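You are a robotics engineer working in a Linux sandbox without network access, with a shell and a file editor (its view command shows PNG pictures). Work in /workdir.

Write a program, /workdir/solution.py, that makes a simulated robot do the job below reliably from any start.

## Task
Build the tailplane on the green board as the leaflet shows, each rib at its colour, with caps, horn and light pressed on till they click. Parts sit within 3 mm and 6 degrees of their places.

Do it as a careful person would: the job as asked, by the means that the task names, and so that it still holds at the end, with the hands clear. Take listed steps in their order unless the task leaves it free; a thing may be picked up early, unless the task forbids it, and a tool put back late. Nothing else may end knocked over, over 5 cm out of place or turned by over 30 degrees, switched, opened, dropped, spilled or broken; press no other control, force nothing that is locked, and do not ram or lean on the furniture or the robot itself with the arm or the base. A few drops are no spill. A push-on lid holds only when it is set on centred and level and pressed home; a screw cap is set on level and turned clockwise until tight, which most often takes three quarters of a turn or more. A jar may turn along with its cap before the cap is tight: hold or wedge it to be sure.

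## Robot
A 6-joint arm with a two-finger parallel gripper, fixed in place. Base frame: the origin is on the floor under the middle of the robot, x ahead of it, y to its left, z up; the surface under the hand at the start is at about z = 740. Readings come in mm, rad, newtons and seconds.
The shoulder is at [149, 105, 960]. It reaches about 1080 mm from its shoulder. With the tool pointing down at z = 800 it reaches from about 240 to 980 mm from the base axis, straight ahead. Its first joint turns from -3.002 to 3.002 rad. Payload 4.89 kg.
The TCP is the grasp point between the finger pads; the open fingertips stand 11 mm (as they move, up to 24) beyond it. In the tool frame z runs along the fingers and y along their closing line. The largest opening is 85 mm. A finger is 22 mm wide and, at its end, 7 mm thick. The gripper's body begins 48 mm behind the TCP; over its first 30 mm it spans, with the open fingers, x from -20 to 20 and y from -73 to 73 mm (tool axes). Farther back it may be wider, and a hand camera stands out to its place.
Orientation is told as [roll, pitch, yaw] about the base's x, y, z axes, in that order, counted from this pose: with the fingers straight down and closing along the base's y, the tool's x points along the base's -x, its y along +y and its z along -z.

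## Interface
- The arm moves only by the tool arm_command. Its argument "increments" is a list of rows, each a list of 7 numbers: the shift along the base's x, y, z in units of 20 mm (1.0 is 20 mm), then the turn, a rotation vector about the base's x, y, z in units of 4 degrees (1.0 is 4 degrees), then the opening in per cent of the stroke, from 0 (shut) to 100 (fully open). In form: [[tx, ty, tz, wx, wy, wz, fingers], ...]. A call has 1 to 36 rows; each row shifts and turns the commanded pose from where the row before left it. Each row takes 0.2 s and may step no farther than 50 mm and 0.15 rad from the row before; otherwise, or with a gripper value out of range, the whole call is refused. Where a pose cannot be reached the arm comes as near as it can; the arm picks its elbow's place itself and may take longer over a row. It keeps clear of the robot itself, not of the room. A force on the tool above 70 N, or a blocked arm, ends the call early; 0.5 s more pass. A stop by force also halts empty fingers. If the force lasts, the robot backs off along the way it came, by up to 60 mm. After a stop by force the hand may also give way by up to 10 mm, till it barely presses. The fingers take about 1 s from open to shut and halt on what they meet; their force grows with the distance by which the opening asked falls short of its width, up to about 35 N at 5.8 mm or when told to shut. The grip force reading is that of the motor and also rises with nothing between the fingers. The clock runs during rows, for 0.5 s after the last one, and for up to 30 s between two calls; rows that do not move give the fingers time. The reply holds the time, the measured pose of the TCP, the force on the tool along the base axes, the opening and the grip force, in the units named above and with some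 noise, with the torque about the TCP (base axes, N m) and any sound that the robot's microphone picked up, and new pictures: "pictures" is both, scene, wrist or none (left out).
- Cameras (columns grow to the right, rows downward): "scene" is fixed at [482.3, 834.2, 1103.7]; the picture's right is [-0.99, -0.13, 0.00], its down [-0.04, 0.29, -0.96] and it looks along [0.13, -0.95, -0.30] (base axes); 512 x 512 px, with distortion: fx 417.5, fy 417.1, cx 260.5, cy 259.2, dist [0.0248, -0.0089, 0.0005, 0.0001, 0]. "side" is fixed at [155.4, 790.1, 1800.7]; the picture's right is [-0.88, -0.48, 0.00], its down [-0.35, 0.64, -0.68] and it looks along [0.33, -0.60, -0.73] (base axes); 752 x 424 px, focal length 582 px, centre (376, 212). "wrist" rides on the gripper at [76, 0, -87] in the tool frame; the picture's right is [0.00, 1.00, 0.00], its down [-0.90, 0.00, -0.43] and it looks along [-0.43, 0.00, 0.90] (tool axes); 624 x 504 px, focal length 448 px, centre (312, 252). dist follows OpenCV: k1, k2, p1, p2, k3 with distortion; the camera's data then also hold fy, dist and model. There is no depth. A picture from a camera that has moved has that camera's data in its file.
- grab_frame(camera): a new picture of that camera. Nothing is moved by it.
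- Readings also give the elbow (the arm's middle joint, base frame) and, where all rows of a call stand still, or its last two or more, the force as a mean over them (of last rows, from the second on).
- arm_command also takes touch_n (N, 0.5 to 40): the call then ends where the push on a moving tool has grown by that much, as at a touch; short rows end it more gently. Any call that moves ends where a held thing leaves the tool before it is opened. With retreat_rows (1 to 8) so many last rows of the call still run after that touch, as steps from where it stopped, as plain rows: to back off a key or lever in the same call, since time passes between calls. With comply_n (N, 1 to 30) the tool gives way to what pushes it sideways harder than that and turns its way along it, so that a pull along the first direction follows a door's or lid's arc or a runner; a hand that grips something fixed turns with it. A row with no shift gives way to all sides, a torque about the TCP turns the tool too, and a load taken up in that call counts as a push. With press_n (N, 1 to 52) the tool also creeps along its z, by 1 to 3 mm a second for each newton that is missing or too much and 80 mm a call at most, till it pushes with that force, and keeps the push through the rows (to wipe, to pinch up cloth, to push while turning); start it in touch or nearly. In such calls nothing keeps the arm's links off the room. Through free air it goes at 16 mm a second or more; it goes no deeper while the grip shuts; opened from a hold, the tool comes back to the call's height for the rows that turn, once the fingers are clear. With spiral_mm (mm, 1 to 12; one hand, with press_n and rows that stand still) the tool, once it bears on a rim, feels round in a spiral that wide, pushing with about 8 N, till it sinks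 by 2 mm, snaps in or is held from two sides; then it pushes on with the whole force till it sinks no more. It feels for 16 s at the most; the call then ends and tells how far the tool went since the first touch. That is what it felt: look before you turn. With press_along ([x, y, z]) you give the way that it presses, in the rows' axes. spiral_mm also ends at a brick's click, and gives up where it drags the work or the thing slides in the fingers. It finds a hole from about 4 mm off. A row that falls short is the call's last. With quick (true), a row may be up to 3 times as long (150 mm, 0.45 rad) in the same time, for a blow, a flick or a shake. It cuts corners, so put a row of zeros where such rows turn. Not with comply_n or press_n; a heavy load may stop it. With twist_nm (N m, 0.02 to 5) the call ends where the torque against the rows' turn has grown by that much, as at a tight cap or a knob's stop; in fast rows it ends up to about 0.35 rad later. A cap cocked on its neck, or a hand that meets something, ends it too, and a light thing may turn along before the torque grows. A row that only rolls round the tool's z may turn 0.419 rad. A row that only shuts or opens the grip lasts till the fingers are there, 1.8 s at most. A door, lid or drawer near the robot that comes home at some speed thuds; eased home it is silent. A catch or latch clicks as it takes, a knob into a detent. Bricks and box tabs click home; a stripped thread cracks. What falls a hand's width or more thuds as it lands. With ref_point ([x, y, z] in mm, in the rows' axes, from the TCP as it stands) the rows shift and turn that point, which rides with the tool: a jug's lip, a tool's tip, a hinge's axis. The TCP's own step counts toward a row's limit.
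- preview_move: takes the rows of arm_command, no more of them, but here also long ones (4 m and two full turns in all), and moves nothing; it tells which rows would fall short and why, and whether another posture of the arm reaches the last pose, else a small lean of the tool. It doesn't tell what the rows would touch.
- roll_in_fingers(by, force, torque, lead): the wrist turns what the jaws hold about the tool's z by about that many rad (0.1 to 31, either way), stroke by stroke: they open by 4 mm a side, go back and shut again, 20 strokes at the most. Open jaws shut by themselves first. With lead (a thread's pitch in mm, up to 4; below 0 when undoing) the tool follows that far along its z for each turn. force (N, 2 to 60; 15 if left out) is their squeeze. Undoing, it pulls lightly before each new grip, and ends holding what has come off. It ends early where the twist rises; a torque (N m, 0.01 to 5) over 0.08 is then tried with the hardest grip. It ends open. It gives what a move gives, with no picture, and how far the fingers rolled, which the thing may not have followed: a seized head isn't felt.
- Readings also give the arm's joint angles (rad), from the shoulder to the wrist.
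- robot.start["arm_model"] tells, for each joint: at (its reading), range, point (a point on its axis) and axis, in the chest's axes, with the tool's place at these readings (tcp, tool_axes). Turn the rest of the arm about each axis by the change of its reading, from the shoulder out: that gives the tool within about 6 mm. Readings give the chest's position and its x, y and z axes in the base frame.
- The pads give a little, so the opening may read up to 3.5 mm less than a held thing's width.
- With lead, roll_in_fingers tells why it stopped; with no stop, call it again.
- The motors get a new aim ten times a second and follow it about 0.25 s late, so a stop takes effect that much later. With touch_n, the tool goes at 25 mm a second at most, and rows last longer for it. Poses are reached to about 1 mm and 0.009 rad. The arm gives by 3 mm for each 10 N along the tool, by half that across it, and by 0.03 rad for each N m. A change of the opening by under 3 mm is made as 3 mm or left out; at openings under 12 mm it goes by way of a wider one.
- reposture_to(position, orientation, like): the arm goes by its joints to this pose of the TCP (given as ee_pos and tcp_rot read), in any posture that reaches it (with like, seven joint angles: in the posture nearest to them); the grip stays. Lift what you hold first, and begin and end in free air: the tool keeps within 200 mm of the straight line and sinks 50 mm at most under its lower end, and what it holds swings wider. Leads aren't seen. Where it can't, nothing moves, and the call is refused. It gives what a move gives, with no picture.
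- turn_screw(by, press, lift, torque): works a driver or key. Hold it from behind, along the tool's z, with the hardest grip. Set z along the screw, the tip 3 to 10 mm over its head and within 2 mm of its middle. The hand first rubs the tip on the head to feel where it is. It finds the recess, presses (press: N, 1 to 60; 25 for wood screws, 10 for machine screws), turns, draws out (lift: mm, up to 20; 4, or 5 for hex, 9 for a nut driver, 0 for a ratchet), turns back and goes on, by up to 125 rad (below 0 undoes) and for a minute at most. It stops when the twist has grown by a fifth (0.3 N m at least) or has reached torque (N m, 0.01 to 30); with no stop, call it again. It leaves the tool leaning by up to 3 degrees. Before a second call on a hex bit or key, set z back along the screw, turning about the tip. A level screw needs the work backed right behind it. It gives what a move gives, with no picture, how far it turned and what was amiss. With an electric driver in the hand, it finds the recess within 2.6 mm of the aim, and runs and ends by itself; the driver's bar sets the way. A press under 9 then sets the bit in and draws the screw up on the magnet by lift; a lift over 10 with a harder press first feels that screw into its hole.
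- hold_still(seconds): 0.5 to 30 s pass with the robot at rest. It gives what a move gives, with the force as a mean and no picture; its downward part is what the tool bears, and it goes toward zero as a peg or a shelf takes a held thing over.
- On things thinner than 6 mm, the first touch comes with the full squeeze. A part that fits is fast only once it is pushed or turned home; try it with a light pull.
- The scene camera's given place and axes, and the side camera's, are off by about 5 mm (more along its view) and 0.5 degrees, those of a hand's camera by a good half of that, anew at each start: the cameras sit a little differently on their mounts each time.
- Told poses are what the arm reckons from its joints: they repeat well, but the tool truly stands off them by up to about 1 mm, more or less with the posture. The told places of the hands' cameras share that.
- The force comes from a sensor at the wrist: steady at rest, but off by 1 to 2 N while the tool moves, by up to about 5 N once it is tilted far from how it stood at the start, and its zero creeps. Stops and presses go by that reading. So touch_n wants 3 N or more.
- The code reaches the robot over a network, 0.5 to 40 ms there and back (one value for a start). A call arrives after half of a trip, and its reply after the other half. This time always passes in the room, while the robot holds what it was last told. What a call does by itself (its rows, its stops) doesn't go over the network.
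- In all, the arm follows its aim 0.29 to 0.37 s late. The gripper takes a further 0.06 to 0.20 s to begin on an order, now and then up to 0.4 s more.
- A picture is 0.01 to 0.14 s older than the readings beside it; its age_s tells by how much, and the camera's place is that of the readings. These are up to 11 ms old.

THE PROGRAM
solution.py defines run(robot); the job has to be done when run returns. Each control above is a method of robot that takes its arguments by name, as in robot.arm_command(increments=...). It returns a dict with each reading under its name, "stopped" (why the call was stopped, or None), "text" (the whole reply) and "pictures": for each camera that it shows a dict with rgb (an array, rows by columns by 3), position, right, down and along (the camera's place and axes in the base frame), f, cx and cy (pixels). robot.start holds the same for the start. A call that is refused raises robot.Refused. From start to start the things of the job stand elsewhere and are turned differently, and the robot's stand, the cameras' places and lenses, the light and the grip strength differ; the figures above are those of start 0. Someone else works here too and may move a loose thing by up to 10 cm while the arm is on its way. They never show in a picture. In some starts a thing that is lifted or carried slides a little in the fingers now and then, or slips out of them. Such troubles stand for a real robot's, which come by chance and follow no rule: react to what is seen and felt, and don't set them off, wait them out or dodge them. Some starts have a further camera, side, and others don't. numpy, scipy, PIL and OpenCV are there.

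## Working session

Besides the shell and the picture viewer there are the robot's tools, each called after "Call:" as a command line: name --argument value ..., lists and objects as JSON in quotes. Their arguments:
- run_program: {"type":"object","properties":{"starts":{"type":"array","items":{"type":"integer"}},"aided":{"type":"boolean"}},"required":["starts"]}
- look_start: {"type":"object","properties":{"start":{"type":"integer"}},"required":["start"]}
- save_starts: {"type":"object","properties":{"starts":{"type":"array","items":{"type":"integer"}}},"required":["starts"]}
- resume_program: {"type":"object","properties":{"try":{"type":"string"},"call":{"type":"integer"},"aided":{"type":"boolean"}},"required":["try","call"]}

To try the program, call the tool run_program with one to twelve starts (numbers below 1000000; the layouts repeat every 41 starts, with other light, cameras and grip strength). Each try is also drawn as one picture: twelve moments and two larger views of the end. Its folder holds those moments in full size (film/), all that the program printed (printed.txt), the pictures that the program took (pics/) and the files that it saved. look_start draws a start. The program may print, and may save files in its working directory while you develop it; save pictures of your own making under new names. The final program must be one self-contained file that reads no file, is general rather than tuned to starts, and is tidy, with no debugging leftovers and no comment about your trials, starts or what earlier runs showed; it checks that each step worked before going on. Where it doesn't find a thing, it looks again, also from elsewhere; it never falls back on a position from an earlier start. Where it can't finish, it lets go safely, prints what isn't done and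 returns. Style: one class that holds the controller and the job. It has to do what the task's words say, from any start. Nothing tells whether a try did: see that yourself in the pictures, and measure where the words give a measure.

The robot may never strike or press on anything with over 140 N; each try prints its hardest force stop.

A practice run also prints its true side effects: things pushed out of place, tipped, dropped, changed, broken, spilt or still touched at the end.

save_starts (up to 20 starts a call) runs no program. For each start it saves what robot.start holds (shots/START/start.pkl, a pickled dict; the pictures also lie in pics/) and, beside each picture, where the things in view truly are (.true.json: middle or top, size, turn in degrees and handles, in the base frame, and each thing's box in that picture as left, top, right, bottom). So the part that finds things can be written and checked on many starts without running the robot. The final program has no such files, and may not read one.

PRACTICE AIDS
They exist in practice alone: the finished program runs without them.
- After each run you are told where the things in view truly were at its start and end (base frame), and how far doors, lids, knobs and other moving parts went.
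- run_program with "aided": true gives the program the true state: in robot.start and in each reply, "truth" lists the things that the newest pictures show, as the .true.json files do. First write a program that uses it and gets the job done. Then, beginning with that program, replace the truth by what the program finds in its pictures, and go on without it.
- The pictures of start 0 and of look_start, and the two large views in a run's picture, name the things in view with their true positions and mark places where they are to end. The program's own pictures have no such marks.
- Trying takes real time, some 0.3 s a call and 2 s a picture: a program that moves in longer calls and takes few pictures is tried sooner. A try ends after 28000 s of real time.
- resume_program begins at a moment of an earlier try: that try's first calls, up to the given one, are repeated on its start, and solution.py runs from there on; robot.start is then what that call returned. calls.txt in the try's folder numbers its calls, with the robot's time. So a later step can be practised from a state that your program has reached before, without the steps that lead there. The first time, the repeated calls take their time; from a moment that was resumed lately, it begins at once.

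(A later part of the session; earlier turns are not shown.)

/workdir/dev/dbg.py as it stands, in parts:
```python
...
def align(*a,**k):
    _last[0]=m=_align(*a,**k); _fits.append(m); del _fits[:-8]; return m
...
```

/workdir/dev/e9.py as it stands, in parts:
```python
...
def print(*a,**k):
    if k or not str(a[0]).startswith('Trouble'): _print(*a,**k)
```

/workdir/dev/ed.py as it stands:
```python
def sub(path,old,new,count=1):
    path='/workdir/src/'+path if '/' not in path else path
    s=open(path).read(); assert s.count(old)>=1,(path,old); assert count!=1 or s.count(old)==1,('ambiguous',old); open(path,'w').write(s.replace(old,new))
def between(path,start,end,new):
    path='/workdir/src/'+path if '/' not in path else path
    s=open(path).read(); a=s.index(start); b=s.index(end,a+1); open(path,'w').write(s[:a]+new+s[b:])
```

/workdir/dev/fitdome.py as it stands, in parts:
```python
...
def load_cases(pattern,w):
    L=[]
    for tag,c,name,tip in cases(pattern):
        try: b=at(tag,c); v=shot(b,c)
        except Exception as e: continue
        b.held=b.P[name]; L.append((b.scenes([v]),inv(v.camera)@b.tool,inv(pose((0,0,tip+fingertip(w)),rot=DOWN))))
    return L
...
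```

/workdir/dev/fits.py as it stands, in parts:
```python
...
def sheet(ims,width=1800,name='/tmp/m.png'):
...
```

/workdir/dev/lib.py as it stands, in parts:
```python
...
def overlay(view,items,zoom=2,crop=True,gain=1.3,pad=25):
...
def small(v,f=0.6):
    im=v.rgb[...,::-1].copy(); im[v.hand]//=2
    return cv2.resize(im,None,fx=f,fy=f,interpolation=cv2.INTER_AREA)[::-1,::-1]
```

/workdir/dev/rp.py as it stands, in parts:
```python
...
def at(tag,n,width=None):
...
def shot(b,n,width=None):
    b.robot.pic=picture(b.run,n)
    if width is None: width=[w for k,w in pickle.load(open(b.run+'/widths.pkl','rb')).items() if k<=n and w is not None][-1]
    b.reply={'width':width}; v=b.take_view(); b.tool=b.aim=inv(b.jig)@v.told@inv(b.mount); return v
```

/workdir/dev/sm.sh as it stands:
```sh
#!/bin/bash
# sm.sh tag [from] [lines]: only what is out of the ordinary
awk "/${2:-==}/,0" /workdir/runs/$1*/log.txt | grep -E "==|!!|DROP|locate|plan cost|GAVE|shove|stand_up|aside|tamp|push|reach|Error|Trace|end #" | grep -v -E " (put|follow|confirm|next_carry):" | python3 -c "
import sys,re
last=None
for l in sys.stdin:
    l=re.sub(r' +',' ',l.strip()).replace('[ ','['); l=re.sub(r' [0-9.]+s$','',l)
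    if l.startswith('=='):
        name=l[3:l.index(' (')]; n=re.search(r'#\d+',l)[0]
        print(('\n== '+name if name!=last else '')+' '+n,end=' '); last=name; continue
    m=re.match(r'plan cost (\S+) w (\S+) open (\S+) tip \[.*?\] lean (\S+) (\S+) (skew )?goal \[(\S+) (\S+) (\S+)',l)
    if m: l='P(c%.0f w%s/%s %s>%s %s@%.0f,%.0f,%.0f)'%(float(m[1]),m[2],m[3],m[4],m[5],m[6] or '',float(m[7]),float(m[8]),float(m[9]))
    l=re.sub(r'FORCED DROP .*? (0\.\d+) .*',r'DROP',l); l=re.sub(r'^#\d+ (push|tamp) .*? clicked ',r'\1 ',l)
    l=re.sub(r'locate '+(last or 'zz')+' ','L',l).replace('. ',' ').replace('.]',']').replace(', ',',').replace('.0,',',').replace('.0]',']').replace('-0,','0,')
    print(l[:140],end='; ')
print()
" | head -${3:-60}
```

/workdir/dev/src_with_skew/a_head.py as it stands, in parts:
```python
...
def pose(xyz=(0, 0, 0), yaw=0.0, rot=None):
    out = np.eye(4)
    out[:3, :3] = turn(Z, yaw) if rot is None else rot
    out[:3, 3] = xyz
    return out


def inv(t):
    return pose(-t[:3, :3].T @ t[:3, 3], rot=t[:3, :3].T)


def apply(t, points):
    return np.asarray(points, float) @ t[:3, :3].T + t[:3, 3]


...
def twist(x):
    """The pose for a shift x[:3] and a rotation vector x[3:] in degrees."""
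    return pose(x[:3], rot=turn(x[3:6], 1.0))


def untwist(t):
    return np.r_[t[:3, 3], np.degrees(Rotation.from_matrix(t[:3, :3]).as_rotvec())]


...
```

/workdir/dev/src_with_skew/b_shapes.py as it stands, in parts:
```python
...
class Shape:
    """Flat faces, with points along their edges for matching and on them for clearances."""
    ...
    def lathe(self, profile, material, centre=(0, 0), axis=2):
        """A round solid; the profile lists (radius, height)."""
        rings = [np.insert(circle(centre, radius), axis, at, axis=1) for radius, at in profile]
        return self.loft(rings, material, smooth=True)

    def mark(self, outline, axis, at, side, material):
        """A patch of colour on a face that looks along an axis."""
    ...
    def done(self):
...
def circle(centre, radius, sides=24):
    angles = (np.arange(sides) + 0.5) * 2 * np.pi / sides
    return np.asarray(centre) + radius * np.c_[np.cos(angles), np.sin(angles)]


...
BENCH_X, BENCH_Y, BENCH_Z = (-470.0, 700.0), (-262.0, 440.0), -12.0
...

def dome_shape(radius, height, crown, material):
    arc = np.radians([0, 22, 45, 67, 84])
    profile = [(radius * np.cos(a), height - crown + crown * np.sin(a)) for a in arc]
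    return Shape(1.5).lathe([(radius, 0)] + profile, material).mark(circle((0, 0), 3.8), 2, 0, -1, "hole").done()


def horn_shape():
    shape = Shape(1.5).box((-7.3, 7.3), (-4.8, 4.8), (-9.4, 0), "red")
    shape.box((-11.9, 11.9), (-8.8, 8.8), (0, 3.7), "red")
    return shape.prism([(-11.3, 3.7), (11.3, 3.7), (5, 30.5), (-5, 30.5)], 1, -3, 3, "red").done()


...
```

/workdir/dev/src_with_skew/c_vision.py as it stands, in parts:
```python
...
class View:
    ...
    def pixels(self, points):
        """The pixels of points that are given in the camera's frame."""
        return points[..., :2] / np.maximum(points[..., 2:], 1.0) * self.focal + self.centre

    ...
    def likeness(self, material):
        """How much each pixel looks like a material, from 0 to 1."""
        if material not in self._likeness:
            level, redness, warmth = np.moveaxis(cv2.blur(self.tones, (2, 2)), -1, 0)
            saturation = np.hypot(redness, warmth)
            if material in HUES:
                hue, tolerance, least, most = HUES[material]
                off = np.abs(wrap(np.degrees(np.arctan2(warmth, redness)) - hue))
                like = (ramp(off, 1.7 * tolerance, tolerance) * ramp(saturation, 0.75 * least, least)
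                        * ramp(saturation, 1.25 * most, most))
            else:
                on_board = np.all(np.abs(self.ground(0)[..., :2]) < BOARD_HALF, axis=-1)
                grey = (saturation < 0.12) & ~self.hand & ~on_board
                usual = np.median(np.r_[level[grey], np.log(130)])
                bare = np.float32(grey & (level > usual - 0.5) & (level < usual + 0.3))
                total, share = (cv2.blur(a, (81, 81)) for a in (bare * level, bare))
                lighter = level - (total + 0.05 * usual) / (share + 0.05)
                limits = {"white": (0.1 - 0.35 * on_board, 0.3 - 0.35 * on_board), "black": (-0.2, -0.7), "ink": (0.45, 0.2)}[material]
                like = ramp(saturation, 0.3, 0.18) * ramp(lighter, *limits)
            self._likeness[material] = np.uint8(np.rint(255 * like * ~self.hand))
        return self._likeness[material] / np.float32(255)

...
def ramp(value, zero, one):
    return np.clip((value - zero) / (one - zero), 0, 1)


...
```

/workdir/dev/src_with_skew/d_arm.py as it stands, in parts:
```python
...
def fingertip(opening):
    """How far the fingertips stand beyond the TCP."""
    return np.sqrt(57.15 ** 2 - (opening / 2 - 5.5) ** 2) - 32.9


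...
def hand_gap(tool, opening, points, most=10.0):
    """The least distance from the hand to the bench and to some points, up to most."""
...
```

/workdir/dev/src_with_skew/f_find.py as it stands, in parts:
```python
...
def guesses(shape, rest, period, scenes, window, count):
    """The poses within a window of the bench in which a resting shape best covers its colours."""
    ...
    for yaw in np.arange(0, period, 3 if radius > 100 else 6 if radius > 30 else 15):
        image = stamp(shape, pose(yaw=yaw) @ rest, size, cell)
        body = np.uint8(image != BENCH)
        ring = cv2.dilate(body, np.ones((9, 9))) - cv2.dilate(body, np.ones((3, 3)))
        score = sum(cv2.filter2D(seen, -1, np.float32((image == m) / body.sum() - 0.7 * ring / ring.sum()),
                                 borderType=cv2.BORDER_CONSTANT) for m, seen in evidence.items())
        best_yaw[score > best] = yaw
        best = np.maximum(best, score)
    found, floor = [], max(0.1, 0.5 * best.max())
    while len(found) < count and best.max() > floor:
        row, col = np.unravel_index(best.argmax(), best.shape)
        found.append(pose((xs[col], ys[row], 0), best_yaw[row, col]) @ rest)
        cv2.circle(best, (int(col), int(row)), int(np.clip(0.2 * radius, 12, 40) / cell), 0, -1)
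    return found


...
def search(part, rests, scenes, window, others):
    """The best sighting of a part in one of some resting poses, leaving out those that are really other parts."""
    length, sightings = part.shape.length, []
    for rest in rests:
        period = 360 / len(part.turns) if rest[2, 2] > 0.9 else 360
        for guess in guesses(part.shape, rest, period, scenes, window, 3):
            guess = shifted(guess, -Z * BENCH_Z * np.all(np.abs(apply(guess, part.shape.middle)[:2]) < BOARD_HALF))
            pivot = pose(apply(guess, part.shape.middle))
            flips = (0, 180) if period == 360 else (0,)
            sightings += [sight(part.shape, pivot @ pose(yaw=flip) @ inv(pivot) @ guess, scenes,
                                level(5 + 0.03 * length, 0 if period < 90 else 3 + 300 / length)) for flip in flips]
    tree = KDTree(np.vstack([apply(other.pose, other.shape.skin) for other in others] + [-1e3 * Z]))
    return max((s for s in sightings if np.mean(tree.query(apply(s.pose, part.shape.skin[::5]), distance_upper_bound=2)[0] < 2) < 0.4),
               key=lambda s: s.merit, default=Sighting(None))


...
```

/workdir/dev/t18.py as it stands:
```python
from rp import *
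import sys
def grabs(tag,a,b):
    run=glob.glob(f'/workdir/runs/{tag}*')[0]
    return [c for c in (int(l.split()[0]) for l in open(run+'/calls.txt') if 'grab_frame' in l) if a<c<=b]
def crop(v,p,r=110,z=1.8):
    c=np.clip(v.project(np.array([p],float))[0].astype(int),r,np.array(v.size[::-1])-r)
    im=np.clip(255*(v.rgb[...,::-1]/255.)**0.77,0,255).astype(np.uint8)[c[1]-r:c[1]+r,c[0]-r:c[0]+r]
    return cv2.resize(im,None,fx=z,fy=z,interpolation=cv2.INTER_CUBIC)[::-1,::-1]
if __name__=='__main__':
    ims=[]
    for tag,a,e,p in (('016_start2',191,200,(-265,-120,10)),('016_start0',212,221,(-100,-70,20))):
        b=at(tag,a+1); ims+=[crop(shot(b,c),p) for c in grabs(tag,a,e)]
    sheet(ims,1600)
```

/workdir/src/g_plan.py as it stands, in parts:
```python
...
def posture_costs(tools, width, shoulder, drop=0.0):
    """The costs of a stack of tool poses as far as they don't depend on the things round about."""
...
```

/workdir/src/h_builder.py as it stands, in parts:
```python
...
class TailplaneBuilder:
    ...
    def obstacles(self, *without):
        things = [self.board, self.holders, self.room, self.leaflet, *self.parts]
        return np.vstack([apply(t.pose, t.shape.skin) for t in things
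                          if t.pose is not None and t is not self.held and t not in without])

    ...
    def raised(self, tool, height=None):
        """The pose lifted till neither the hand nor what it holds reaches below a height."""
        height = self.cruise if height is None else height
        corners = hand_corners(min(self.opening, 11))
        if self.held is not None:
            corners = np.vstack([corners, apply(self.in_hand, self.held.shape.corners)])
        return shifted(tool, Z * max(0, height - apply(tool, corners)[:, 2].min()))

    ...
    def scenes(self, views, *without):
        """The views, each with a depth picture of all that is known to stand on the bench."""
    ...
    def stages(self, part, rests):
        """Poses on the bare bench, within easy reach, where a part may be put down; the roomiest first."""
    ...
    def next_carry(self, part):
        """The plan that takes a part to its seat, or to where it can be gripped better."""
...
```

View /tmp/m.png

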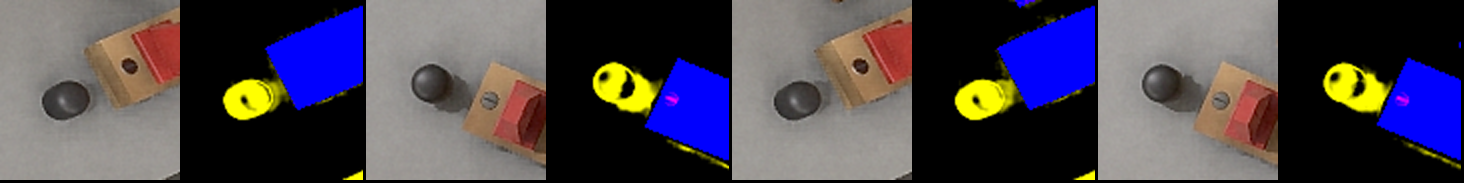

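```bash
cd /workdir/dev; cat > /tmp/e.py <<'E'
from ed import *
sub('c_vision.py','''                limits = {"white": (0.1 - 0.35 * on_board, 0.3 - 0.35 * on_board), "black": (-0.2, -0.7), "ink": (0.45, 0.2)}[material]
                like = ramp(saturation, 0.3, 0.18) * ramp(lighter, *limits)
''','''                like = ramp(saturation, 0.3, 0.18) * {
                    "white": ramp(lighter + 0.35 * on_board, 0.1, 0.3), "ink": ramp(lighter, 0.45, 0.2),
                    "black": ramp(lighter, -0.2, -0.7) * ramp(redness, -0.09, -0.04)}[material]
''')
sub('f_find.py','floor = [], max(0.1, 0.5 * best.max())','floor = [], max(0.1, min(0.5, 3 / count) * best.max())')
sub('f_find.py','guesses(part.shape, rest, period, scenes, window, 3)','guesses(part.shape, rest, period, scenes, window, max(3, 450 // length))')
between('b_shapes.py','def dome_shape','def horn_shape','''def dome_shape(radius, height, fillet, material):
    arc = np.radians([0, 22, 45, 67, 90])
    profile = [(radius - fillet + 1.2 + (fillet - 1.2) * np.cos(a), height - fillet + fillet * np.sin(a)) for a in arc]
    return Shape(1.5).lathe([(radius, 0)] + profile, material).mark(circle((0, 0), 3.8), 2, 0, -1, "hole").done()


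''')
E
PYTHONPATH=.:$PYTHONPATH python /tmp/e.py
cat > /tmp/t.py <<'E'
from fitdome import *
ang=np.radians(np.arange(0,360,6))
from scipy.ndimage import map_coordinates
def silhouette(sc,cam,loc,h):
    v=sc[0][0]; T=cam@loc; c=v.pixels(apply(T,[[0,0,h/2]]))[0]; t=v.tones; g=t[...,1].astype(float); pts=[]
    for a in np.radians(np.r_[np.arange(-42,43,4),180+np.arange(-42,43,4)]):
        d=np.array([np.sin(a),np.cos(a)]); r=np.arange(24,52,0.25); P=c+r[:,None]*d; rgb=[map_coordinates(v.rgb[...,i].astype(float),P.T[::-1],order=1) for i in range(3)]; s=rgb[0]-rgb[1]
        k=np.argmax(s[6:]-s[:-6])+3
        if s[min(k+8,len(s)-1)]-s[max(k-8,0)]>35:
            mid=(s[min(k+10,len(s)-1)]+s[max(k-10,0)])/2; j=max(k-10,0)+np.argmax(s[max(k-10,0):]>mid); pts.append((d,P[j]-0.125*d))
    return c,pts
L=load_cases('light',17.6); D=[(sc[0][0],cam@loc,*silhouette(sc,cam,loc,19)) for sc,cam,loc in L]
D=[d for d in D if sum(p[0][1]>0 for p in d[3])>9 and sum(p[0][1]<0 for p in d[3])>9]; print(len(D))
def resid(q):
    r,h,crown,flat=q[:4]; out=[]
    arc=np.radians(np.arange(0,91,7.5)); prof=[(r,0)]+[(flat+(r-flat)*np.cos(a),h-crown+crown*np.sin(a)) for a in arc]
    P=np.array([(a*np.cos(t),a*np.sin(t),z) for a,z in prof for t in ang])
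    for i,(v,T,c,pts) in enumerate(D):
        px=v.pixels(apply(T,P+(-q[4+2*i],q[5+2*i],0))); eq=ConvexHull(px).equations
        out.append(np.array([(eq@np.r_[p,1]).max() for _,p in pts]))
    return np.r_[np.concatenate(out),0.3*q[4:]]
for fix in (None,17,18,19,20):
    f=lambda q: np.r_[resid(q),0 if fix is None else 50*(q[1]-fix)]
    s=least_squares(f,np.r_[8.8,19,6,1,np.zeros(2*len(D))],loss='soft_l1',f_scale=0.4,max_nfev=25)
    print(fix,s.x[:4],'cost %.1f'%s.cost,'x',np.median(s.x[4::2]).round(2),np.std(s.x[4::2]).round(2))
E
PYTHONPATH=.:$PYTHONPATH python /tmp/t.py; grep -h -A14 "^== light" ../runs/02[3-6]*/log.txt | grep -E "touch_n|snap|tip \[" | cut -c1-120 | head -30;  sed -n '/def lathe/,/return/p' ../src/b_shapes.py
```

```text
0
   plan cost 1.0 w 18 open 32 tip [0. 0. 3.] lean 0 3  goal [178.5   8.   35.4  -1.5   2.8 -59.3] 0.4s
      #648 {'touch_n': 9} tcp [181.5   7.8  73.4] F [0.5 0.6 0.6] T [-10.   7.  -1.] w 17.1 stopped in row 4: touch 
      #650 {'touch_n': 9} tcp [181.7   7.9  67.5] F [1.1 0.8 0.3] T [-11.   9.  -2.] w 17.1 stopped in row 5: touch 
      #654 {} tcp [181.5   7.9  64.2] F [0.3 2.7 9.9] T [-10.  11.  -1.] w 17.1  heard: snap
   plan cost 5.7 w 18 open 32 tip [-1.  -1.7  6. ] lean 10 10  goal [178.    7.8  36.    0.    0.  -60. ] 0.4s
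   plan cost 4.7 w 18 open 32 tip [1.7 1.  6. ] lean 10 10  goal [178.    7.8  36.    0.    0.  -30. ] 0.3s
      #989 {'touch_n': 9} tcp [176.    8.   72.5] F [-0.2 -0.2 -0.4] T [2. 6. 1.] w 18.1 stopped in row 6: touch 
   plan cost 0.7 w 18 open 32 tip [0. 0. 3.] lean 0 0  goal [178.    7.8  36.    0.    0.  -30. ] 0.4s
   plan cost 0.5 w 18 open 32 tip [-2.   0.   7.5] lean 0 0  goal [ 226.  -223.5   -3.3  -69.3  -69.3  -69.3] 16.9s
      #877 {'touch_n': 9} tcp [ 226.  -216.3   19.2] F [ 0.6 -0.8  0.1] T [11.  9.  0.] w 17.2  
   plan cost 18.9 w 18 open 32 tip [2.  0.  4.5] lean 50 40  goal [ 226.  -214.   -11.9   -0.    -0.  -120. ] 7.8s
      #893 {'touch_n': 9} tcp [ 216.3 -230.1   16.3] F [ 1.4 -1.9 -2.2] T [39. -0. 23.] w 17.2  
   plan cost 0.7 w 18 open 32 tip [0. 0. 3.] lean 0 0  goal [178.    7.8  36.    0.    0.  180. ] 0.2s
      #907 {'touch_n': 9} tcp [177.9   8.6  68.7] F [-0.9 -1.2 -1.1] T [18.  1.  2.] w 17.6 stopped in row 6: touch 
   plan cost 4.7 w 18 open 32 tip [1.7 1.  6. ] lean 10 10  goal [178.    7.8  36.    0.    0.  -30. ] 0.8s
      #385 {'touch_n': 9} tcp [176.6   7.8  71.2] F [-0.8 -0.  -1. ] T [-1.  1.  3.] w 17.7 stopped in row 6: touch 
   plan cost 0.6 w 18 open 32 tip [0. 0. 3.] lean 0 0  goal [178.    7.8  36.    0.    0.  -30. ] 0.5s
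      #408 {'touch_n': 9} tcp [179.2   7.2  68.4] F [-0.7  0.6  0.7] T [-9. -2.  1.] w 17.9 stopped in row 6: touch 
      #413 {} tcp [179.3   7.   63.5] F [-1.   2.4  9.5] T [-1. -8.  1.] w 17.9  heard: snap
   plan cost 0.7 w 18 open 32 tip [0. 0. 3.] lean 0 0  goal [178.    7.8  36.    0.    0.  -30. ] 0.4s
      #378 {'touch_n': 9} tcp [178.6   7.7  68.9] F [-1.8  0.5 -0.2] T [ -4. -17.   2.] w 18.0 stopped in row 6: touch 
      #380 {'touch_n': 9} tcp [178.8   7.8  68.9] F [-0.5  0.8  1.5] T [ -5. -13.   1.] w 18.0 stopped in row 3: touch 
   plan cost 0.9 w 18 open 32 tip [0. 0. 3.] lean 0 2  goal [177.5   7.   36.6  -1.    1.6 -60.1] 0.6s
      #506 {'touch_n': 9} tcp [180.2   7.6  68.6] F [-0.3  0.1  0.2] T [ 6. -0.  3.] w 18.0 stopped in row 6: touch 
   plan cost 0.6 w 18 open 32 tip [0. 0. 3.] lean 0 0  goal [178.    7.8  36.    0.    0.  -30. ] 0.6s
      #418 {'touch_n': 9} tcp [179.2   8.5  67.7] F [-0.9  0.9  1.5] T [-17. -11.   1.] w 17.7 stopped in row 6: touch 
    def lathe(self, profile, material, centre=(0, 0), axis=2):
        """A round solid; the profile lists (radius, height)."""
        rings = [np.insert(circle(centre, radius), axis, at, axis=1) for radius, at in profile]
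        return self.loft(rings, material, smooth=True)Traceback (most recent call last):
  File "/tmp/t.py", line 24, in <module>
    s=least_squares(f,np.r_[8.8,19,6,1,np.zeros(2*len(D))],loss='soft_l1',f_scale=0.4,max_nfev=25)
    return func(*args, **kwargs)
    vector_fun = VectorFunction(
        fun_wrapped,
    ...<6 lines>...
        workers=workers
    )
    self._update_fun()
    ~~~~~~~~~~~~~~~~^^
    self.f = self.fun_wrapped(xp_copy(self.x))
             ~~~~~~~~~~~~~~~~^^^^^^^^^^^^^^^^^
    return np.atleast_1d(self.fun(x))
                         ~~~~~~~~^^^
    return self.f(x, *self.args, **self.kwargs)
           ~~~~~~^^^^^^^^^^^^^^^^^^^^^^^^^^^^^^
  File "/tmp/t.py", line 23, in <lambda>
    f=lambda q: np.r_[resid(q),0 if fix is None else 50*(q[1]-fix)]
                      ~~~~~^^^
  File "/tmp/t.py", line 21, in resid
    return np.r_[np.concatenate(out),0.3*q[4:]]
                 ~~~~~~~~~~~~~~^^^^^
ValueError: need at least one array to concatenate
```

```bash
cd /workdir/dev; ./sm.sh 026_start8 | cut -c1-1500 | head -24; awk '/== elevator/,0' ../runs/026_start8/log.txt | cut -c1-170 | grep -v "{} tcp" | head -36
```

```text
== main spar #29 P(c1 w9/23 0>0 @0,35,0); 
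== hinge spar #44 P(c1 w9/23 0>0 @0,-35,0); 
== red rib #65 P(c0 w6/20 0>0 @-128,0,6); 
== yellow rib #79 P(c0 w6/20 0>0 @-76,0,6); 
== green rib #95 P(c0 w6/20 0>0 @-26,0,6); 
== blue rib #109 P(c0 w6/20 0>0 @26,0,6); 
== black rib #125 P(c0 w6/20 0>0 @76,0,6); 
== white rib #139 P(c0 w6/20 0>0 @128,0,6); 
== root block #159 !! #159 take: there is no way to grip the root block; #159 shove root block; #171 locate tip bracket 0.38 [-300 44 -3] up [0,1,-0] yaw -137; #171 L0.90 [-272 95 5] up [0,0,1] yaw -134;  #171 P(c10 w20/34 0>0 @-151,0,6); 
== tip block #186 P(c15 w51/65 0>0 @151,0,6); 
== root bracket #207 P(c5 w32/46 0>0 @-102,-35,10); 
== tip bracket #222 P(c5 w18/32 0>0 @-144,-217,-3); P(c5 w18/32 0>0 @-144,-217,-3);  #240 P(c34 w32/46 60>30 @102,-35,10); #283 misfit tip bracket 9.9 [1.9 1 8.9 3.9 0.9 -2.2] 3 !!; #291 misfit tip bracket inf [1.9 1 8.9 3.9 0.9 -2.2] 4 !!; #300 L0.84 [99 -61 24] up [0.15,-0.99,0.03] yaw 89;  #300 P(c10 w32/46 9>0 @60,-163,-3);  #315 P(c34 w32/46 60>30 @102,-35,10); 
== elevator #335 P(c20 w48/62 30>30 @0,-85,16); set aside; #381 L0.77 [1 -137 5] up [-0.01,0.46,-0.89] yaw 2;  #381 plan cost PINCH 8.3 w 12 open 26 tip [21 16 6] lean 58; set aside; #401 L0.80 [1 -137 5] up [-0.01,0.47,-0.88] yaw 2;  #401 plan cost PINCH 8.7 w 12 open 26 tip [32 17 7] lean 44; set aside; #423 L0.80 [1 -137 5] up [-0.01,0.48,-0.88] yaw 2;  #423 plan cost PINCH 13.2 w 18 open 32 tip [-57 11 9] lean 27; set aside; #443 L0.78 [-1 -137 3] up [-0.01,0.42,-0.91] yaw 2;  #443 plan cost PINCH 11.2 w 16 open 30 tip [-42 15 8] lean 25; set aside; #463 L0.77 [-2 -137 5] up [-0.01,0.46,-0.89] yaw 2;  #463 plan cost PINCH 9.9 w 14 open 28 tip [-45 15 7] lean 46; set aside; #483 L0.70 [-0 -139 5] up [-0.01,0.43,-0.9] yaw 2;  #483 plan cost PINCH 10.5 w 14 open 28 tip [4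 17 7] lean 32; set aside; #503 L0.77 [-2 -137 4] up [-0.01,0.42,-0.91] yaw 2;  #503 plan cost PINCH 8.7 w 12 open 26 tip [-15 14 7] lean 54; set aside; #523 L0.66 [-2 -138 4] up [-0.01,0.42,-0.91] yaw 2;  #523 plan cost PINCH 12.5 w 14 open 28 tip [-34 16 8] lean 32; set aside; #543 L0.78 [-3 -137 4] up [-0.01,0.42,-0.91] yaw 2;  #543 plan cost PINCH 8.9 w 14 open 28 tip [6 17 7] lean 51; set aside; #564 L0.78 [-2 -137 5] up [-0.01,0.46,-0.89] yaw 2;  #564 plan cost PINCH 13.0 w 20 open 34 tip [5 12 9] lean 24; set aside; #584 L0.77 [-3 -137 5] up [-0.01,0.46,-0.89] yaw 2;  #584 plan cost PINCH 11.2 w 16 open 30 tip [33 13 8] lean 28; set aside; #604 L0.77 [-3 -137 5] up [-0.01,0.46,-0.89] yaw 2;  #604 plan
== elevator (after #335, t=709)
   plan cost 19.5 w 48 open 62 tip [45.  -1.2  7.5] lean 30 30  goal [  0. -85.  16.   0.   0.   0.] 0.6s
   #337 confirm sup 0.59 col 1.00 [-0.2  0.2  0.1  0.   0.  -0. ]
   #342 took w 47.3
   #344 gauge sup 0.53 col 0.88 [ 1.9  0.2 -2.6  0.   0.7 -0.1] +- [0.2 0.1 0.2 0.4 0.  0.3] w 47.3 0.4s
   offset board sup 0.72 col 1.00 [-0.1 -0.4 -0.   0.   0.  -0. ]
      #347 {'touch_n': 9} tcp [ 52.4 -86.6  64.4] F [-0.2  0.5 -0.1] T [-5. -4.  6.] w 47.3 stopped in row 4: touch 
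   lower drop 0 short 23.1 off [ 0.6  0.1 23.2  0.2  0.1  0.1]
   #352 gauge sup 0.51 col 0.87 [-1.  -0.1  1.3  0.2  0.5  0. ] +- [0.1 0.1 0.1 0.4 0.1 0.3] w 47.3 0.3s
   offset board sup 0.75 col 1.00 [-0.4 -0.1  0.   0.   0.  -0.1]
      #355 {'touch_n': 9} tcp [ 53.1 -85.5  64.5] F [-0.2 -0.1  0.9] T [  3. -13.   2.] w 47.3 stopped in row 4: touch 
   lower drop 0 short 22.6 off [-0.2  0.9 22.9  0.3  0.3 -0. ]
   #360 gauge sup 0.48 col 0.86 [ 0.5  0.2 -0.6  0.   0.8 -0. ] +- [0.1 0.1 0.1 0.4 0.1 0.3] w 47.3 0.4s
   offset board sup 0.72 col 1.00 [-0.1 -0.5 -0.   0.   0.  -0. ]
      #363 {'touch_n': 9} tcp [ 53.2 -86.3  64.2] F [ 0.3 -0.   0.8] T [ 2. -2.  2.] w 47.3 stopped in row 4: touch 
   lower drop 0 short 22.7 off [ 0.4  0.5 22.8  0.4  0.1 -0.1]
   !! #367 put: the elevator does not go in 
      #369 {'touch_n': 4} tcp [ 53.1 -86.6  64.5] F [-0.  -0.4  0.1] T [ 7.  2. -1.] w 47.3 stopped in row 13: touch 
   set aside
   find_again elevator [ -0.3 -88.9  45.2]
   #381 locate elevator          0.77 [   1. -137.    5.] up [-0.01, 0.46, -0.89] yaw 2 17s
== elevator (after #381, t=794)
   plan cost PINCH 8.3 w 12 open 26 tip [21. 16.  6.] lean 58 3.2s
   #384 confirm sup 0.75 col 1.00 [-0.4 -0.2  0.2  0.1  0.   0. ]
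   #389 took w 12.0
      #391 {'touch_n': 4} tcp [  23.  -175.6   27.6] F [ 0.8 -1.8  0.6] T [ 1. 12.  2.] w 12.0 stopped in row 25: touch 
   set aside
   find_again elevator [  -0.3 -137.2    6.3]
   #401 locate elevator          0.80 [   1. -137.    5.] up [-0.01, 0.47, -0.88] yaw 2 16s
== elevator (after #401, t=861)
   plan cost PINCH 8.7 w 12 open 26 tip [32. 17.  7.] lean 44 2.9s
   #404 confirm sup 0.52 col 1.00 [-0.1 -0.8 -0.  -0.   0.  -0.1]
   #411 took w 12.7
      #413 {'touch_n': 4} tcp [  34.6 -172.7   32.1] F [ 0.5 -1.9 -0.8] T [29.  8.  5.] w 12.7 stopped in row 25: touch 
   set aside
   find_again elevator [   0.7 -137.7    6.1]
```

```bash
cd /workdir/dev; python - <<'E'
from t18 import *
r='/workdir/runs/026_start8/fits/'
ims=[cv2.imread(r+f) for f in('337_confirm_elevator.jpg','344_gauge_elevator.jpg')]
b=at('026_start8',344)
for c in (344,352): ims.append(small(shot(b,c),1.15))
sheet(ims,1460)
E
grep -h -A12 "^== elevator" ../runs/02[1-6]*/log.txt | grep -E "gauge|tip \[|short" | cut -c1-100 | grep -v PINCH | sed 's/ +-.*//; s/ goal.*//; s/w 48 open 62//; s/ off .*//' | paste - - - | cut -c1-200 | head -24
```

```text
   plan cost 1.0  tip [ 0.  -1.2  3. ] lean 0 0 	   plan cost 0.9  tip [ 0.  -1.2  3. ] lean 0 0 	   #380 gauge sup 0.93 col 1.00 [ 0.4 -0.   0.2  0.  -0.1  0.4]
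   lower drop 0 short 0.8	   plan cost 4.9  tip [ 0.  -1.2  4.5] lean 10 10 	   #395 gauge sup 0.93 col 1.00 [ 0.2  0.1 -0.3 -0.3  0.5  0.2]
   lower drop 0 short 0.0	   plan cost 4.4 w 16 open 30 tip [0.  0.  5.5] lean 0 0 	   plan cost 9.7  tip [ 0.  -1.2  6. ] lean 20 20 
   plan cost 1.4  tip [ 0.  -1.2  3. ] lean 6 0 	   #405 gauge sup 0.95 col 1.00 [ 0.1 -0.  -0.1 -0.1  0.  -0.1]	   lower drop 0 short 0.4
   plan cost 0.9  tip [ 0.  -1.2  3. ] lean 0 0 	   #250 gauge sup 0.71 col 1.00 [-0.   0.2  0.2 -0.  -0.1  0.4]	   lower drop 0 short -0.5
   plan cost 1.3 w 16 open 30 tip [0.  0.  2.5] lean 0 0 	   plan cost 5.8  tip [55.  -1.2  3. ] lean 0 0 	   #268 gauge sup 0.87 col 1.00 [-0.4  0.6  0.4 -0.1 -0.4  0.4]
   lower drop 0 short -0.4	   plan cost 9.7  tip [ 0.  -1.2  6. ] lean 20 20 	   #259 gauge sup 0.86 col 1.00 [-0.3  0.8  0.5 -0.2  0.2  0.4]
   lower drop 0 short 1.7	   plan cost 15.8  tip [ 5.  -1.2  7.5] lean 30 30 	   #260 gauge sup 0.87 col 1.00 [-0.6 -0.1  0.5  0.2 -0.1 -0.1]
   lower drop 0 short 0.2	   plan cost 1.7 w 16 open 30 tip [0. 0. 4.] lean 0 0 	   plan cost 0.9  tip [ 0.  -1.2  3. ] lean 0 0 
   #369 gauge sup 0.95 col 1.00 [ 5.6 -0.3  3.6 -0.5 -0.1  0.8]	   lower drop 0 short 0.3	   plan cost 0.9  tip [ 0.  -1.2  3. ] lean 0 0 
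   #257 gauge sup 0.89 col 1.00 [-0.2  0.2 -0.1 -0.1  0.   0.1]	   lower drop 0 short -0.0	   plan cost 11.2  tip [ 5.  -1.2  7.5] lean 20 20 
   #265 gauge sup 0.80 col 1.00 [ 0.2  0.5 -0.  -0.2  0.1  0.1]	   lower drop 0 short -0.2	   plan cost 1.7 w 16 open 30 tip [0. 0. 4.] lean 0 0 
   plan cost 6.8  tip [45.  -1.2  4.5] lean 10 10 	   #285 gauge sup 0.77 col 0.94 [-0.1  0.7 -0.1 -0.1 -0.1  0.2]	   lower drop 0 short 0.2
   plan cost 0.9  tip [ 0.  -1.2  3. ] lean 0 0 	   #321 gauge sup 0.80 col 1.00 [ 0.8  0.   0.3 -0.3  0.6  0.4]	   lower drop 0 short 0.0
   plan cost 19.5  tip [45.  -1.2  7.5] lean 30 30 	   #344 gauge sup 0.53 col 0.88 [ 1.9  0.2 -2.6  0.   0.7 -0.1]	   lower drop 0 short 23.1
   #352 gauge sup 0.51 col 0.87 [-1.  -0.1  1.3  0.2  0.5  0. ]		
```

View /tmp/m.png

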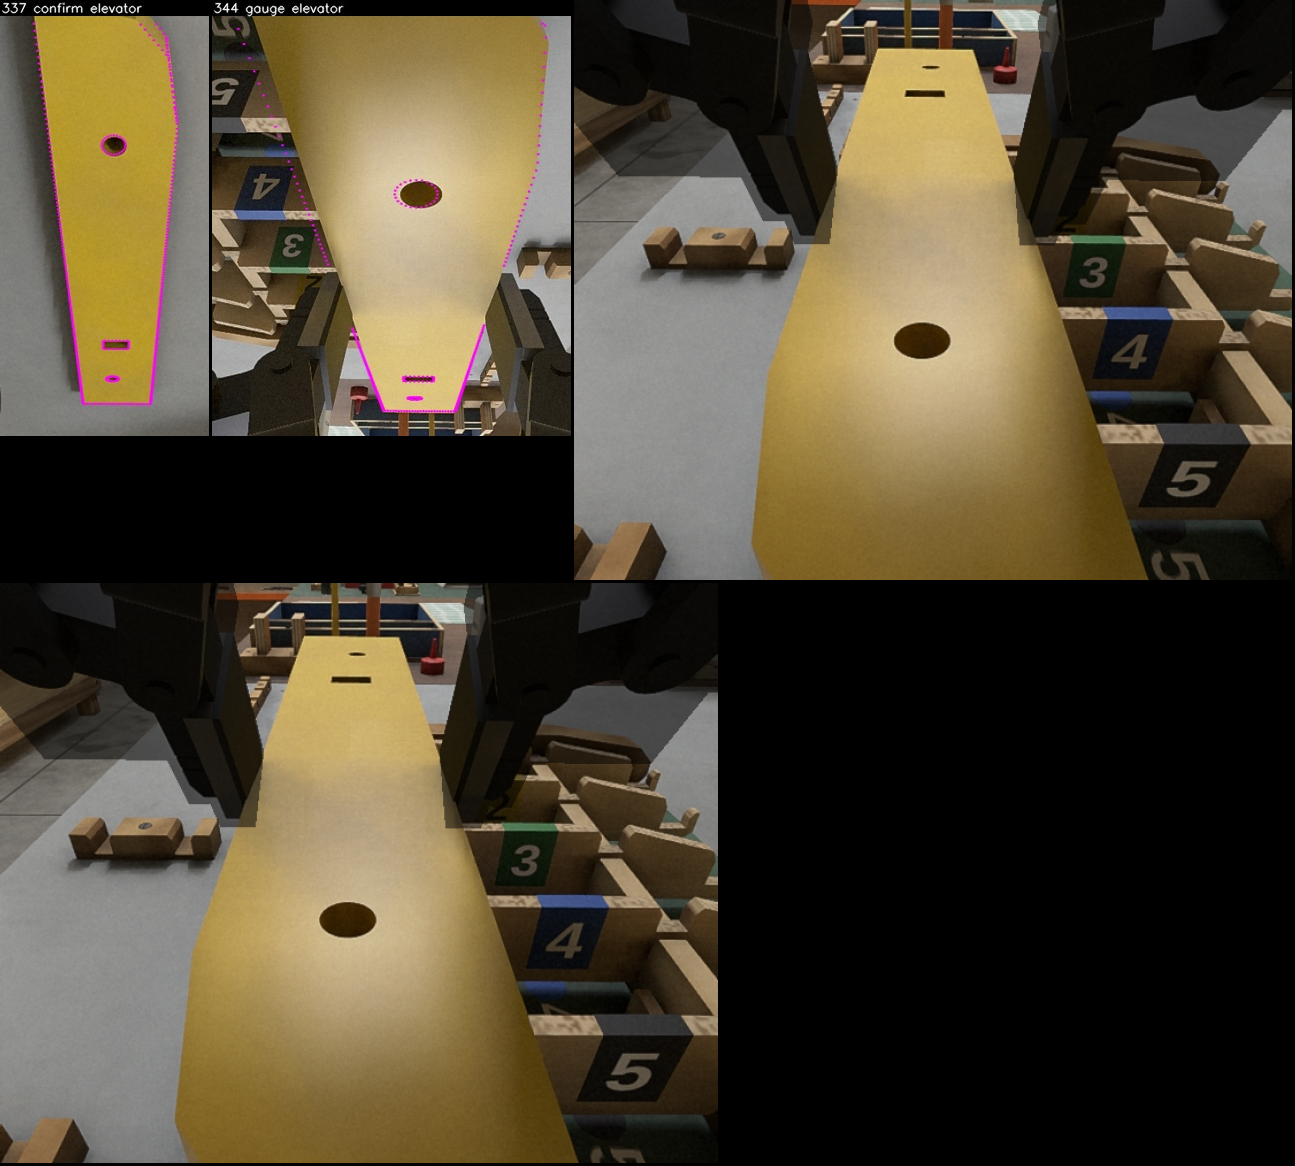

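```bash
cd /workdir/dev; cat > /tmp/t.py <<'E'
from t18 import *
b=at('026_start8',336); p=b.P['elevator']; pl=b.next_carry(p); ims=[]
for c in (344,360):
    v=shot(b,c); b.held=p; b.in_hand=inv(pl.hold); shape=p.shape; scenes=b.scenes([v])
    pads = pose(Z * (fingertip(b.reply["width"]) - 7)); camera, local = inv(v.camera) @ b.tool @ pads, inv(pads) @ b.in_hand
    down = -b.tool[2, :3] * (1, 0, 1)
    trials = [(0.04, 0, (0.8, 0.4, 0.5, 0.5, 0.3, 0.7), {0: 1.5})]
    trials += [(0.0, sunk, (0.8 + 3 * abs(down[0]), 0.4, 3, 0.7, 3, 0.7), {0: 1.5, 2: 2.5, 4: 4}) for sunk in (1.5, 5)]
    trials += [(-0.2, 4, (6, 0.5, 6, 1, 10, 1), {0: 12, 2: 10, 4: 20})]
    trials += [(0,1.5,(2,0.7,3,1,3,1),{0:3,1:1,2:4,4:4,5:1.5}),(0,1.5,(2,0.7,3,1,3,1),{0:3,1:1,2:4,3:2,4:4,5:1.5}),(0,3,(4,0.7,5,1,6,1),{0:8,1:1,2:8,4:10,5:1.5})]
    for favour, sunk, sigma, ranges in trials:
        t=time.time(); m = align(shape, scenes, lambda x, _: camera @ twist(x) @ local, sigma, ranges, np.r_[sunk * down, 0, 0, 0], rounds=4)
        print(c,'%.2f'%m.support,m.x,m.spread,'%.1fs'%(time.time()-t))
        if c==344 and len(ranges)>3: ims.append(overlay(v,m.outlines,0.9,pad=10))
sheet(ims,1400)
E
PYTHONPATH=.:$PYTHONPATH python /tmp/t.py
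```

```text
344 0.47 [ 0.88  0.52 -0.01 -0.13  0.16  0.03] [0.17 0.1  0.15 0.37 0.06 0.23] 0.0s
344 0.48 [ 2.18  0.06 -1.93 -0.03  0.41 -0.13] [0.19 0.12 0.16 0.42 0.05 0.25] 0.1s
344 0.47 [-0.03  0.43  1.97 -0.27 -0.7   0.17] [0.21 0.12 0.34 0.46 0.08 0.27] 0.1s
344 0.53 [ 2.29  0.07 -2.05  0.18  0.38 -0.22] [0.17 0.13 0.15 0.5  0.05 0.3 ] 0.1s
344 0.67 [ 0.89  0.65  0.37  0.51 -0.15  0.08] [0.08 0.12 0.12 0.42 0.06 0.25] 0.3s
344 0.68 [ 0.95  0.43  0.25  0.68 -0.13  0.2 ] [0.08 0.11 0.1  0.42 0.06 0.26] 0.6s
344 0.67 [ 0.84  0.7   0.42  0.36 -0.2   0.08] [0.09 0.11 0.12 0.41 0.06 0.25] 0.3s
360 0.31 [ 0.29  0.26  0.36 -0.03 -0.16  0.11] [0.28 0.13 0.16 0.39 0.09 0.24] 0.0s
360 0.48 [ 2.3  -0.04 -2.48  0.21  1.82 -0.19] [0.19 0.13 0.16 0.43 0.05 0.27] 0.1s
360 0.41 [ 1.32  0.36  1.26 -0.24  0.54  0.05] [0.29 0.13 0.17 0.44 0.09 0.27] 0.1s
360 0.49 [ 2.25 -0.   -2.46  0.37  1.81 -0.28] [0.13 0.14 0.13 0.5  0.05 0.31] 0.1s
360 0.76 [0.7  0.76 0.45 0.01 1.18 0.41] [0.09 0.11 0.12 0.44 0.06 0.28] 0.3s
360 0.68 [0.84 0.44 0.14 0.53 1.23 0.36] [0.07 0.11 0.1  0.4  0.05 0.25] 0.7s
360 0.68 [0.84 0.44 0.13 0.53 1.23 0.36] [0.07 0.11 0.1  0.4  0.06 0.25] 0.3s
```

View /tmp/m.png

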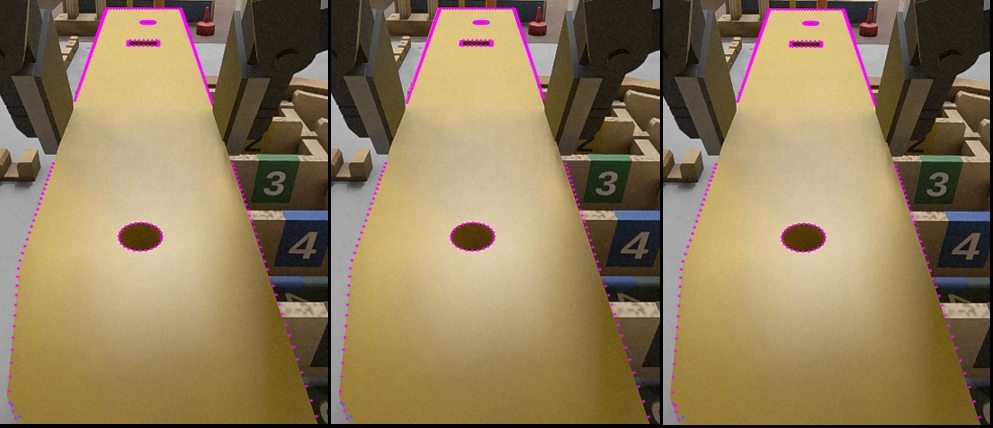

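```bash
cd /workdir/dev; for f in ../runs/0{19,2}*/log.txt; do awk -v f=$(basename $(dirname $f)) '/^==/{name=$2" "$3; if ($3 ~ /after/) name=$2; last=0} /gauge/{g=$0; sub(/ +/,"",g); sub(/\+-.*/,"",g); gsub(/ +/," ",g)} /lower drop/{ n++; if ($5>2.6 || last) print f, name, "drop",$3,"short",$5, g; last=($5>2.6)}' $f; done | cut -c1-130
cat > /tmp/t.py <<'E'
from t18 import *
b=at('026_start8',336); p=b.P['elevator']; pl=b.next_carry(p); v=shot(b,360); b.held=p; b.in_hand=inv(pl.hold)
place=pose(Z*BENCH_Z); st=b.stages(p,[place]); tools=np.reshape(st,(-1,4,4))@inv(b.in_hand)
for s,t,c in zip(st,tools,posture_costs(tools,47,b.shoulder,30)): print(untwist(s)[[0,1,5]].round(),c.round(1),round(hand_gap(b.raised(t,BENCH_Z+4),61,b.obstacles()),1))
E
PYTHONPATH=.:$PYTHONPATH python /tmp/t.py
```

```text
020_start7 light drop 0 short 10.7 #831 gauge sup 0.62 col 1.00 [ 0.8 -0.1 -2. 0. -0.6 0. ] 
020_start7 light drop 0 short 4.4 #840 gauge sup 0.65 col 1.00 [ 0.2 -0.1 0. 0. -0. 0. ] 
023_start14 front stringer drop 0 short 5.9 #601 gauge sup 0.32 col 1.00 [ 0.6 0.2 0. 0. -0. 0.4] 
023_start14 front stringer drop 0 short 5.9 #610 gauge sup 0.34 col 1.00 [ 0.1 0.1 0. 0. -0. 0.1] 
023_start14 front stringer drop 0 short 6.0 #619 gauge sup 0.34 col 1.00 [-0. -0. -0. 0. 0. 0.] 
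023_start14 front stringer drop 0 short 7.0 #651 gauge sup 0.38 col 1.00 [ 0.7 0.3 0. 0. -0. 0.4] 
023_start14 front stringer drop 0 short 7.1 #660 gauge sup 0.40 col 1.00 [-0.1 0.2 -0. 0. 0. 0.2] 
023_start14 front stringer drop 0 short 7.0 #670 gauge sup 0.38 col 1.00 [-0.3 -0. -0. -0. 0. -0. ] 
023_start14 front stringer drop 0 short 6.8 #705 gauge sup 0.39 col 1.00 [-0.6 0.4 -0.1 -0. 0. 0.4] 
023_start14 front stringer drop 0 short 6.8 #715 gauge sup 0.39 col 1.00 [ 0.3 -0. 0. 0. -0. -0. ] 
023_start14 front stringer drop 0 short 6.8 #725 gauge sup 0.37 col 1.00 [-0.4 0.3 -0.1 -0. 0. 0.1] 
023_start14 front stringer drop 0 short 8.3 #759 gauge sup 0.43 col 1.00 [ 0.2 0.4 -1.3 -0. -0.5 0.4] 
023_start14 front stringer drop 0 short 8.1 #769 gauge sup 0.37 col 1.00 [ 0.1 -0.2 0. 0. -0. -0.1] 
023_start14 front stringer drop 0 short 8.1 #779 gauge sup 0.40 col 1.00 [-0.2 0.3 -0.1 0. 0. 0.1] 
023_start14 front stringer drop 0 short 7.0 #813 gauge sup 0.43 col 1.00 [ 0.1 0.3 -1.3 -0. -0.2 0.5] 
023_start14 front stringer drop 0 short 7.1 #822 gauge sup 0.42 col 1.00 [-0. -0.1 -0.1 0. -0.4 -0.1] 
023_start14 front stringer drop 0 short 7.4 #833 gauge sup 0.43 col 1.00 [-0.7 0.1 -0.1 0. 0. 0.1] 
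023_start14 light drop 0 short 3.8 #986 gauge sup 0.81 col 1.00 [ 0.2 -0.1 0. 0. 0. -0. ] 
023_start14 light drop 0 short 4.8 #997 gauge sup 0.84 col 1.00 [ 0.2 0.1 -0.6 -0. 0.7 0. ] 
023_start15 front stringer drop 0 short 7.0 #516 gauge sup 0.50 col 1.00 [-0.3 -0.1 -0.6 -0. -0.8 -0.1] 
023_start15 front stringer drop 0 short 6.9 #526 gauge sup 0.51 col 1.00 [ 0.4 -0.3 -0.1 0. -0.9 0.1] 
023_start15 front stringer drop 0 short 8.1 #536 gauge sup 0.52 col 1.00 [ 0.3 -0.1 -1. -0. -0.8 -0.1] 
023_start15 front stringer drop 0 short 7.3 #568 gauge sup 0.32 col 1.00 [ 0.3 0.2 0. -0. -0. 0.6] 
023_start15 front stringer drop 0 short 7.2 #577 gauge sup 0.33 col 1.00 [ 0.3 -0.1 0. 0. -0. 0.2] 
023_start15 front stringer drop 0 short 7.0 #587 gauge sup 0.36 col 1.00 [ 0.1 0. -0. 0. -0. -0. ] 
023_start15 front stringer drop 0 short 7.4 #620 gauge sup 0.38 col 1.00 [ 0.7 0.3 0. -0. -0. 0.7] 
023_start15 front stringer drop 0 short 7.6 #629 gauge sup 0.36 col 1.00 [ 0.1 0.1 -0. 0. -0. 0. ] 
023_start15 front stringer drop 0 short 7.3 #638 gauge sup 0.35 col 1.00 [ 0.2 -0.3 0. 0. -0. 0. ] 
023_start15 front stringer drop 0 short 7.8 #671 gauge sup 0.35 col 1.00 [ 0.2 -0.4 -0.7 -0. -0.2 -0.1] 
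023_start15 front stringer drop 0 short 7.5 #681 gauge sup 0.36 col 1.00 [ 0.5 -0.2 0. -0. -0. -0.2] 
023_start15 front stringer drop 0 short 7.8 #693 gauge sup 0.38 col 1.00 [-0.1 -0.2 -0.1 -0. -0. 0.1] 
023_start15 front stringer drop 0 short 7.5 #728 gauge sup 0.35 col 1.00 [ 0.6 0.1 0.1 -0. -0. 0.5] 
023_start15 front stringer drop 0 short 7.5 #739 gauge sup 0.36 col 1.00 [-0.4 0. -0.1 -0. 0. 0.2] 
023_start15 front stringer drop 0 short 7.8 #748 gauge sup 0.33 col 1.00 [ 0.2 -0.4 0. 0. -0. -0.1] 
023_start15 light drop 0 short 3.0 #904 gauge sup 0.70 col 1.00 [ 0.3 -0.1 0.3 0. 1.1 0. ] 
025_start18 light drop 0 short 3.6 #382 gauge sup 0.80 col 1.00 [-0.2 0.1 0. -0. -0. 0. ] 
025_start18 light drop 0 short 3.8 #397 gauge sup 0.80 col 1.00 [ 0.3 -0. -0. 0. 0. -0. ] 
025_start21 light drop 0 short 4.9 #375 gauge sup 0.72 col 1.00 [-0.1 -0.1 -0.1 0. 0. -0. ] 
025_start21 light drop 0 short 4.7 #387 gauge sup 0.85 col 1.00 [ 0.1 0. -0. -0. 0.2 0. ] 
026_start10 blue rib drop 0 short 5.5 #196 gauge sup 0.73 col 1.00 [-0.2 0. -0.6 -0. 0.1 0. ] 
026_start10 blue rib drop 0 short 0.5 #205 gauge sup 0.67 col 1.00 [ 0.1 -0. 5.1 -0. 0.9 -0. ] 
026_start10 light drop 0 short 4.8 #503 gauge sup 0.76 col 1.00 [ 1.2 -0.4 -1.7 0. -0.2 -0. ] 
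026_start10 light drop 0 short 5.0 #514 gauge sup 0.85 col 1.00 [ 0.2 -0.2 0.1 0. -0. -0. ] 
026_start16 tip cap drop 0 short 4.0 #300 gauge sup 0.81 col 1.00 [-2. 0.2 4. -0.2 -2.7 -0. ] 
026_start16 tip cap drop 0 short 4.0 #309 gauge sup 0.80 col 1.00 [-0.2 -0. -0. -0. -0. 0. ] 
026_start22 light drop 0 short 3.4 #414 gauge sup 0.44 col 1.00 [ 0.3 -0.1 0. 0. 0. -0. ] 
026_start27 tip cap drop 0 short 6.7 #358 gauge sup 0.68 col 1.00 [-2. 0.4 3.1 -0.2 -2.9 -0. ] 
026_start27 tip cap drop 0 short 6.5 #367 gauge sup 0.67 col 1.00 [-0.2 0. -0. -0. -0. -0. ] 
026_start27 tip cap drop 0 short 6.5 #379 gauge sup 0.53 col 1.00 [-0. 0.1 0. -0. -0. -0. ] 
026_start27 tip cap drop 0 short 2.9 #410 gauge sup 0.55 col 1.00 [-3.3 0.3 1. -0.2 -3.1 -0. ] 
026_start8 tip bracket drop 4 short 5.2 #250 gauge sup 0.18 col 0.44 [ 1.3 0.1 0.3 -0.1 0. 0.3] 
026_start8 tip bracket drop 5 short 4.0 #260 gauge sup 0.20 col 0.53 [ 0.3 0.1 0. -0.1 1.8 0. ] 
026_start8 tip bracket drop 6 short 3.9 #267 gauge sup 0.20 col 0.39 [-0.1 0.1 -1. -0. 1.8 0. ] 
026_start8 elevator drop 0 short 23.1 #344 gauge sup 0.53 col 0.88 [ 1.9 0.2 -2.6 0. 0.7 -0.1] 
026_start8 elevator drop 0 short 22.6 #352 gauge sup 0.51 col 0.87 [-1. -0.1 1.3 0.2 0.5 0. ] 
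026_start8 elevator drop 0 short 22.7 #360 gauge sup 0.48 col 0.86 [ 0.5 0.2 -0.6 0. 0.8 -0. ] 
```

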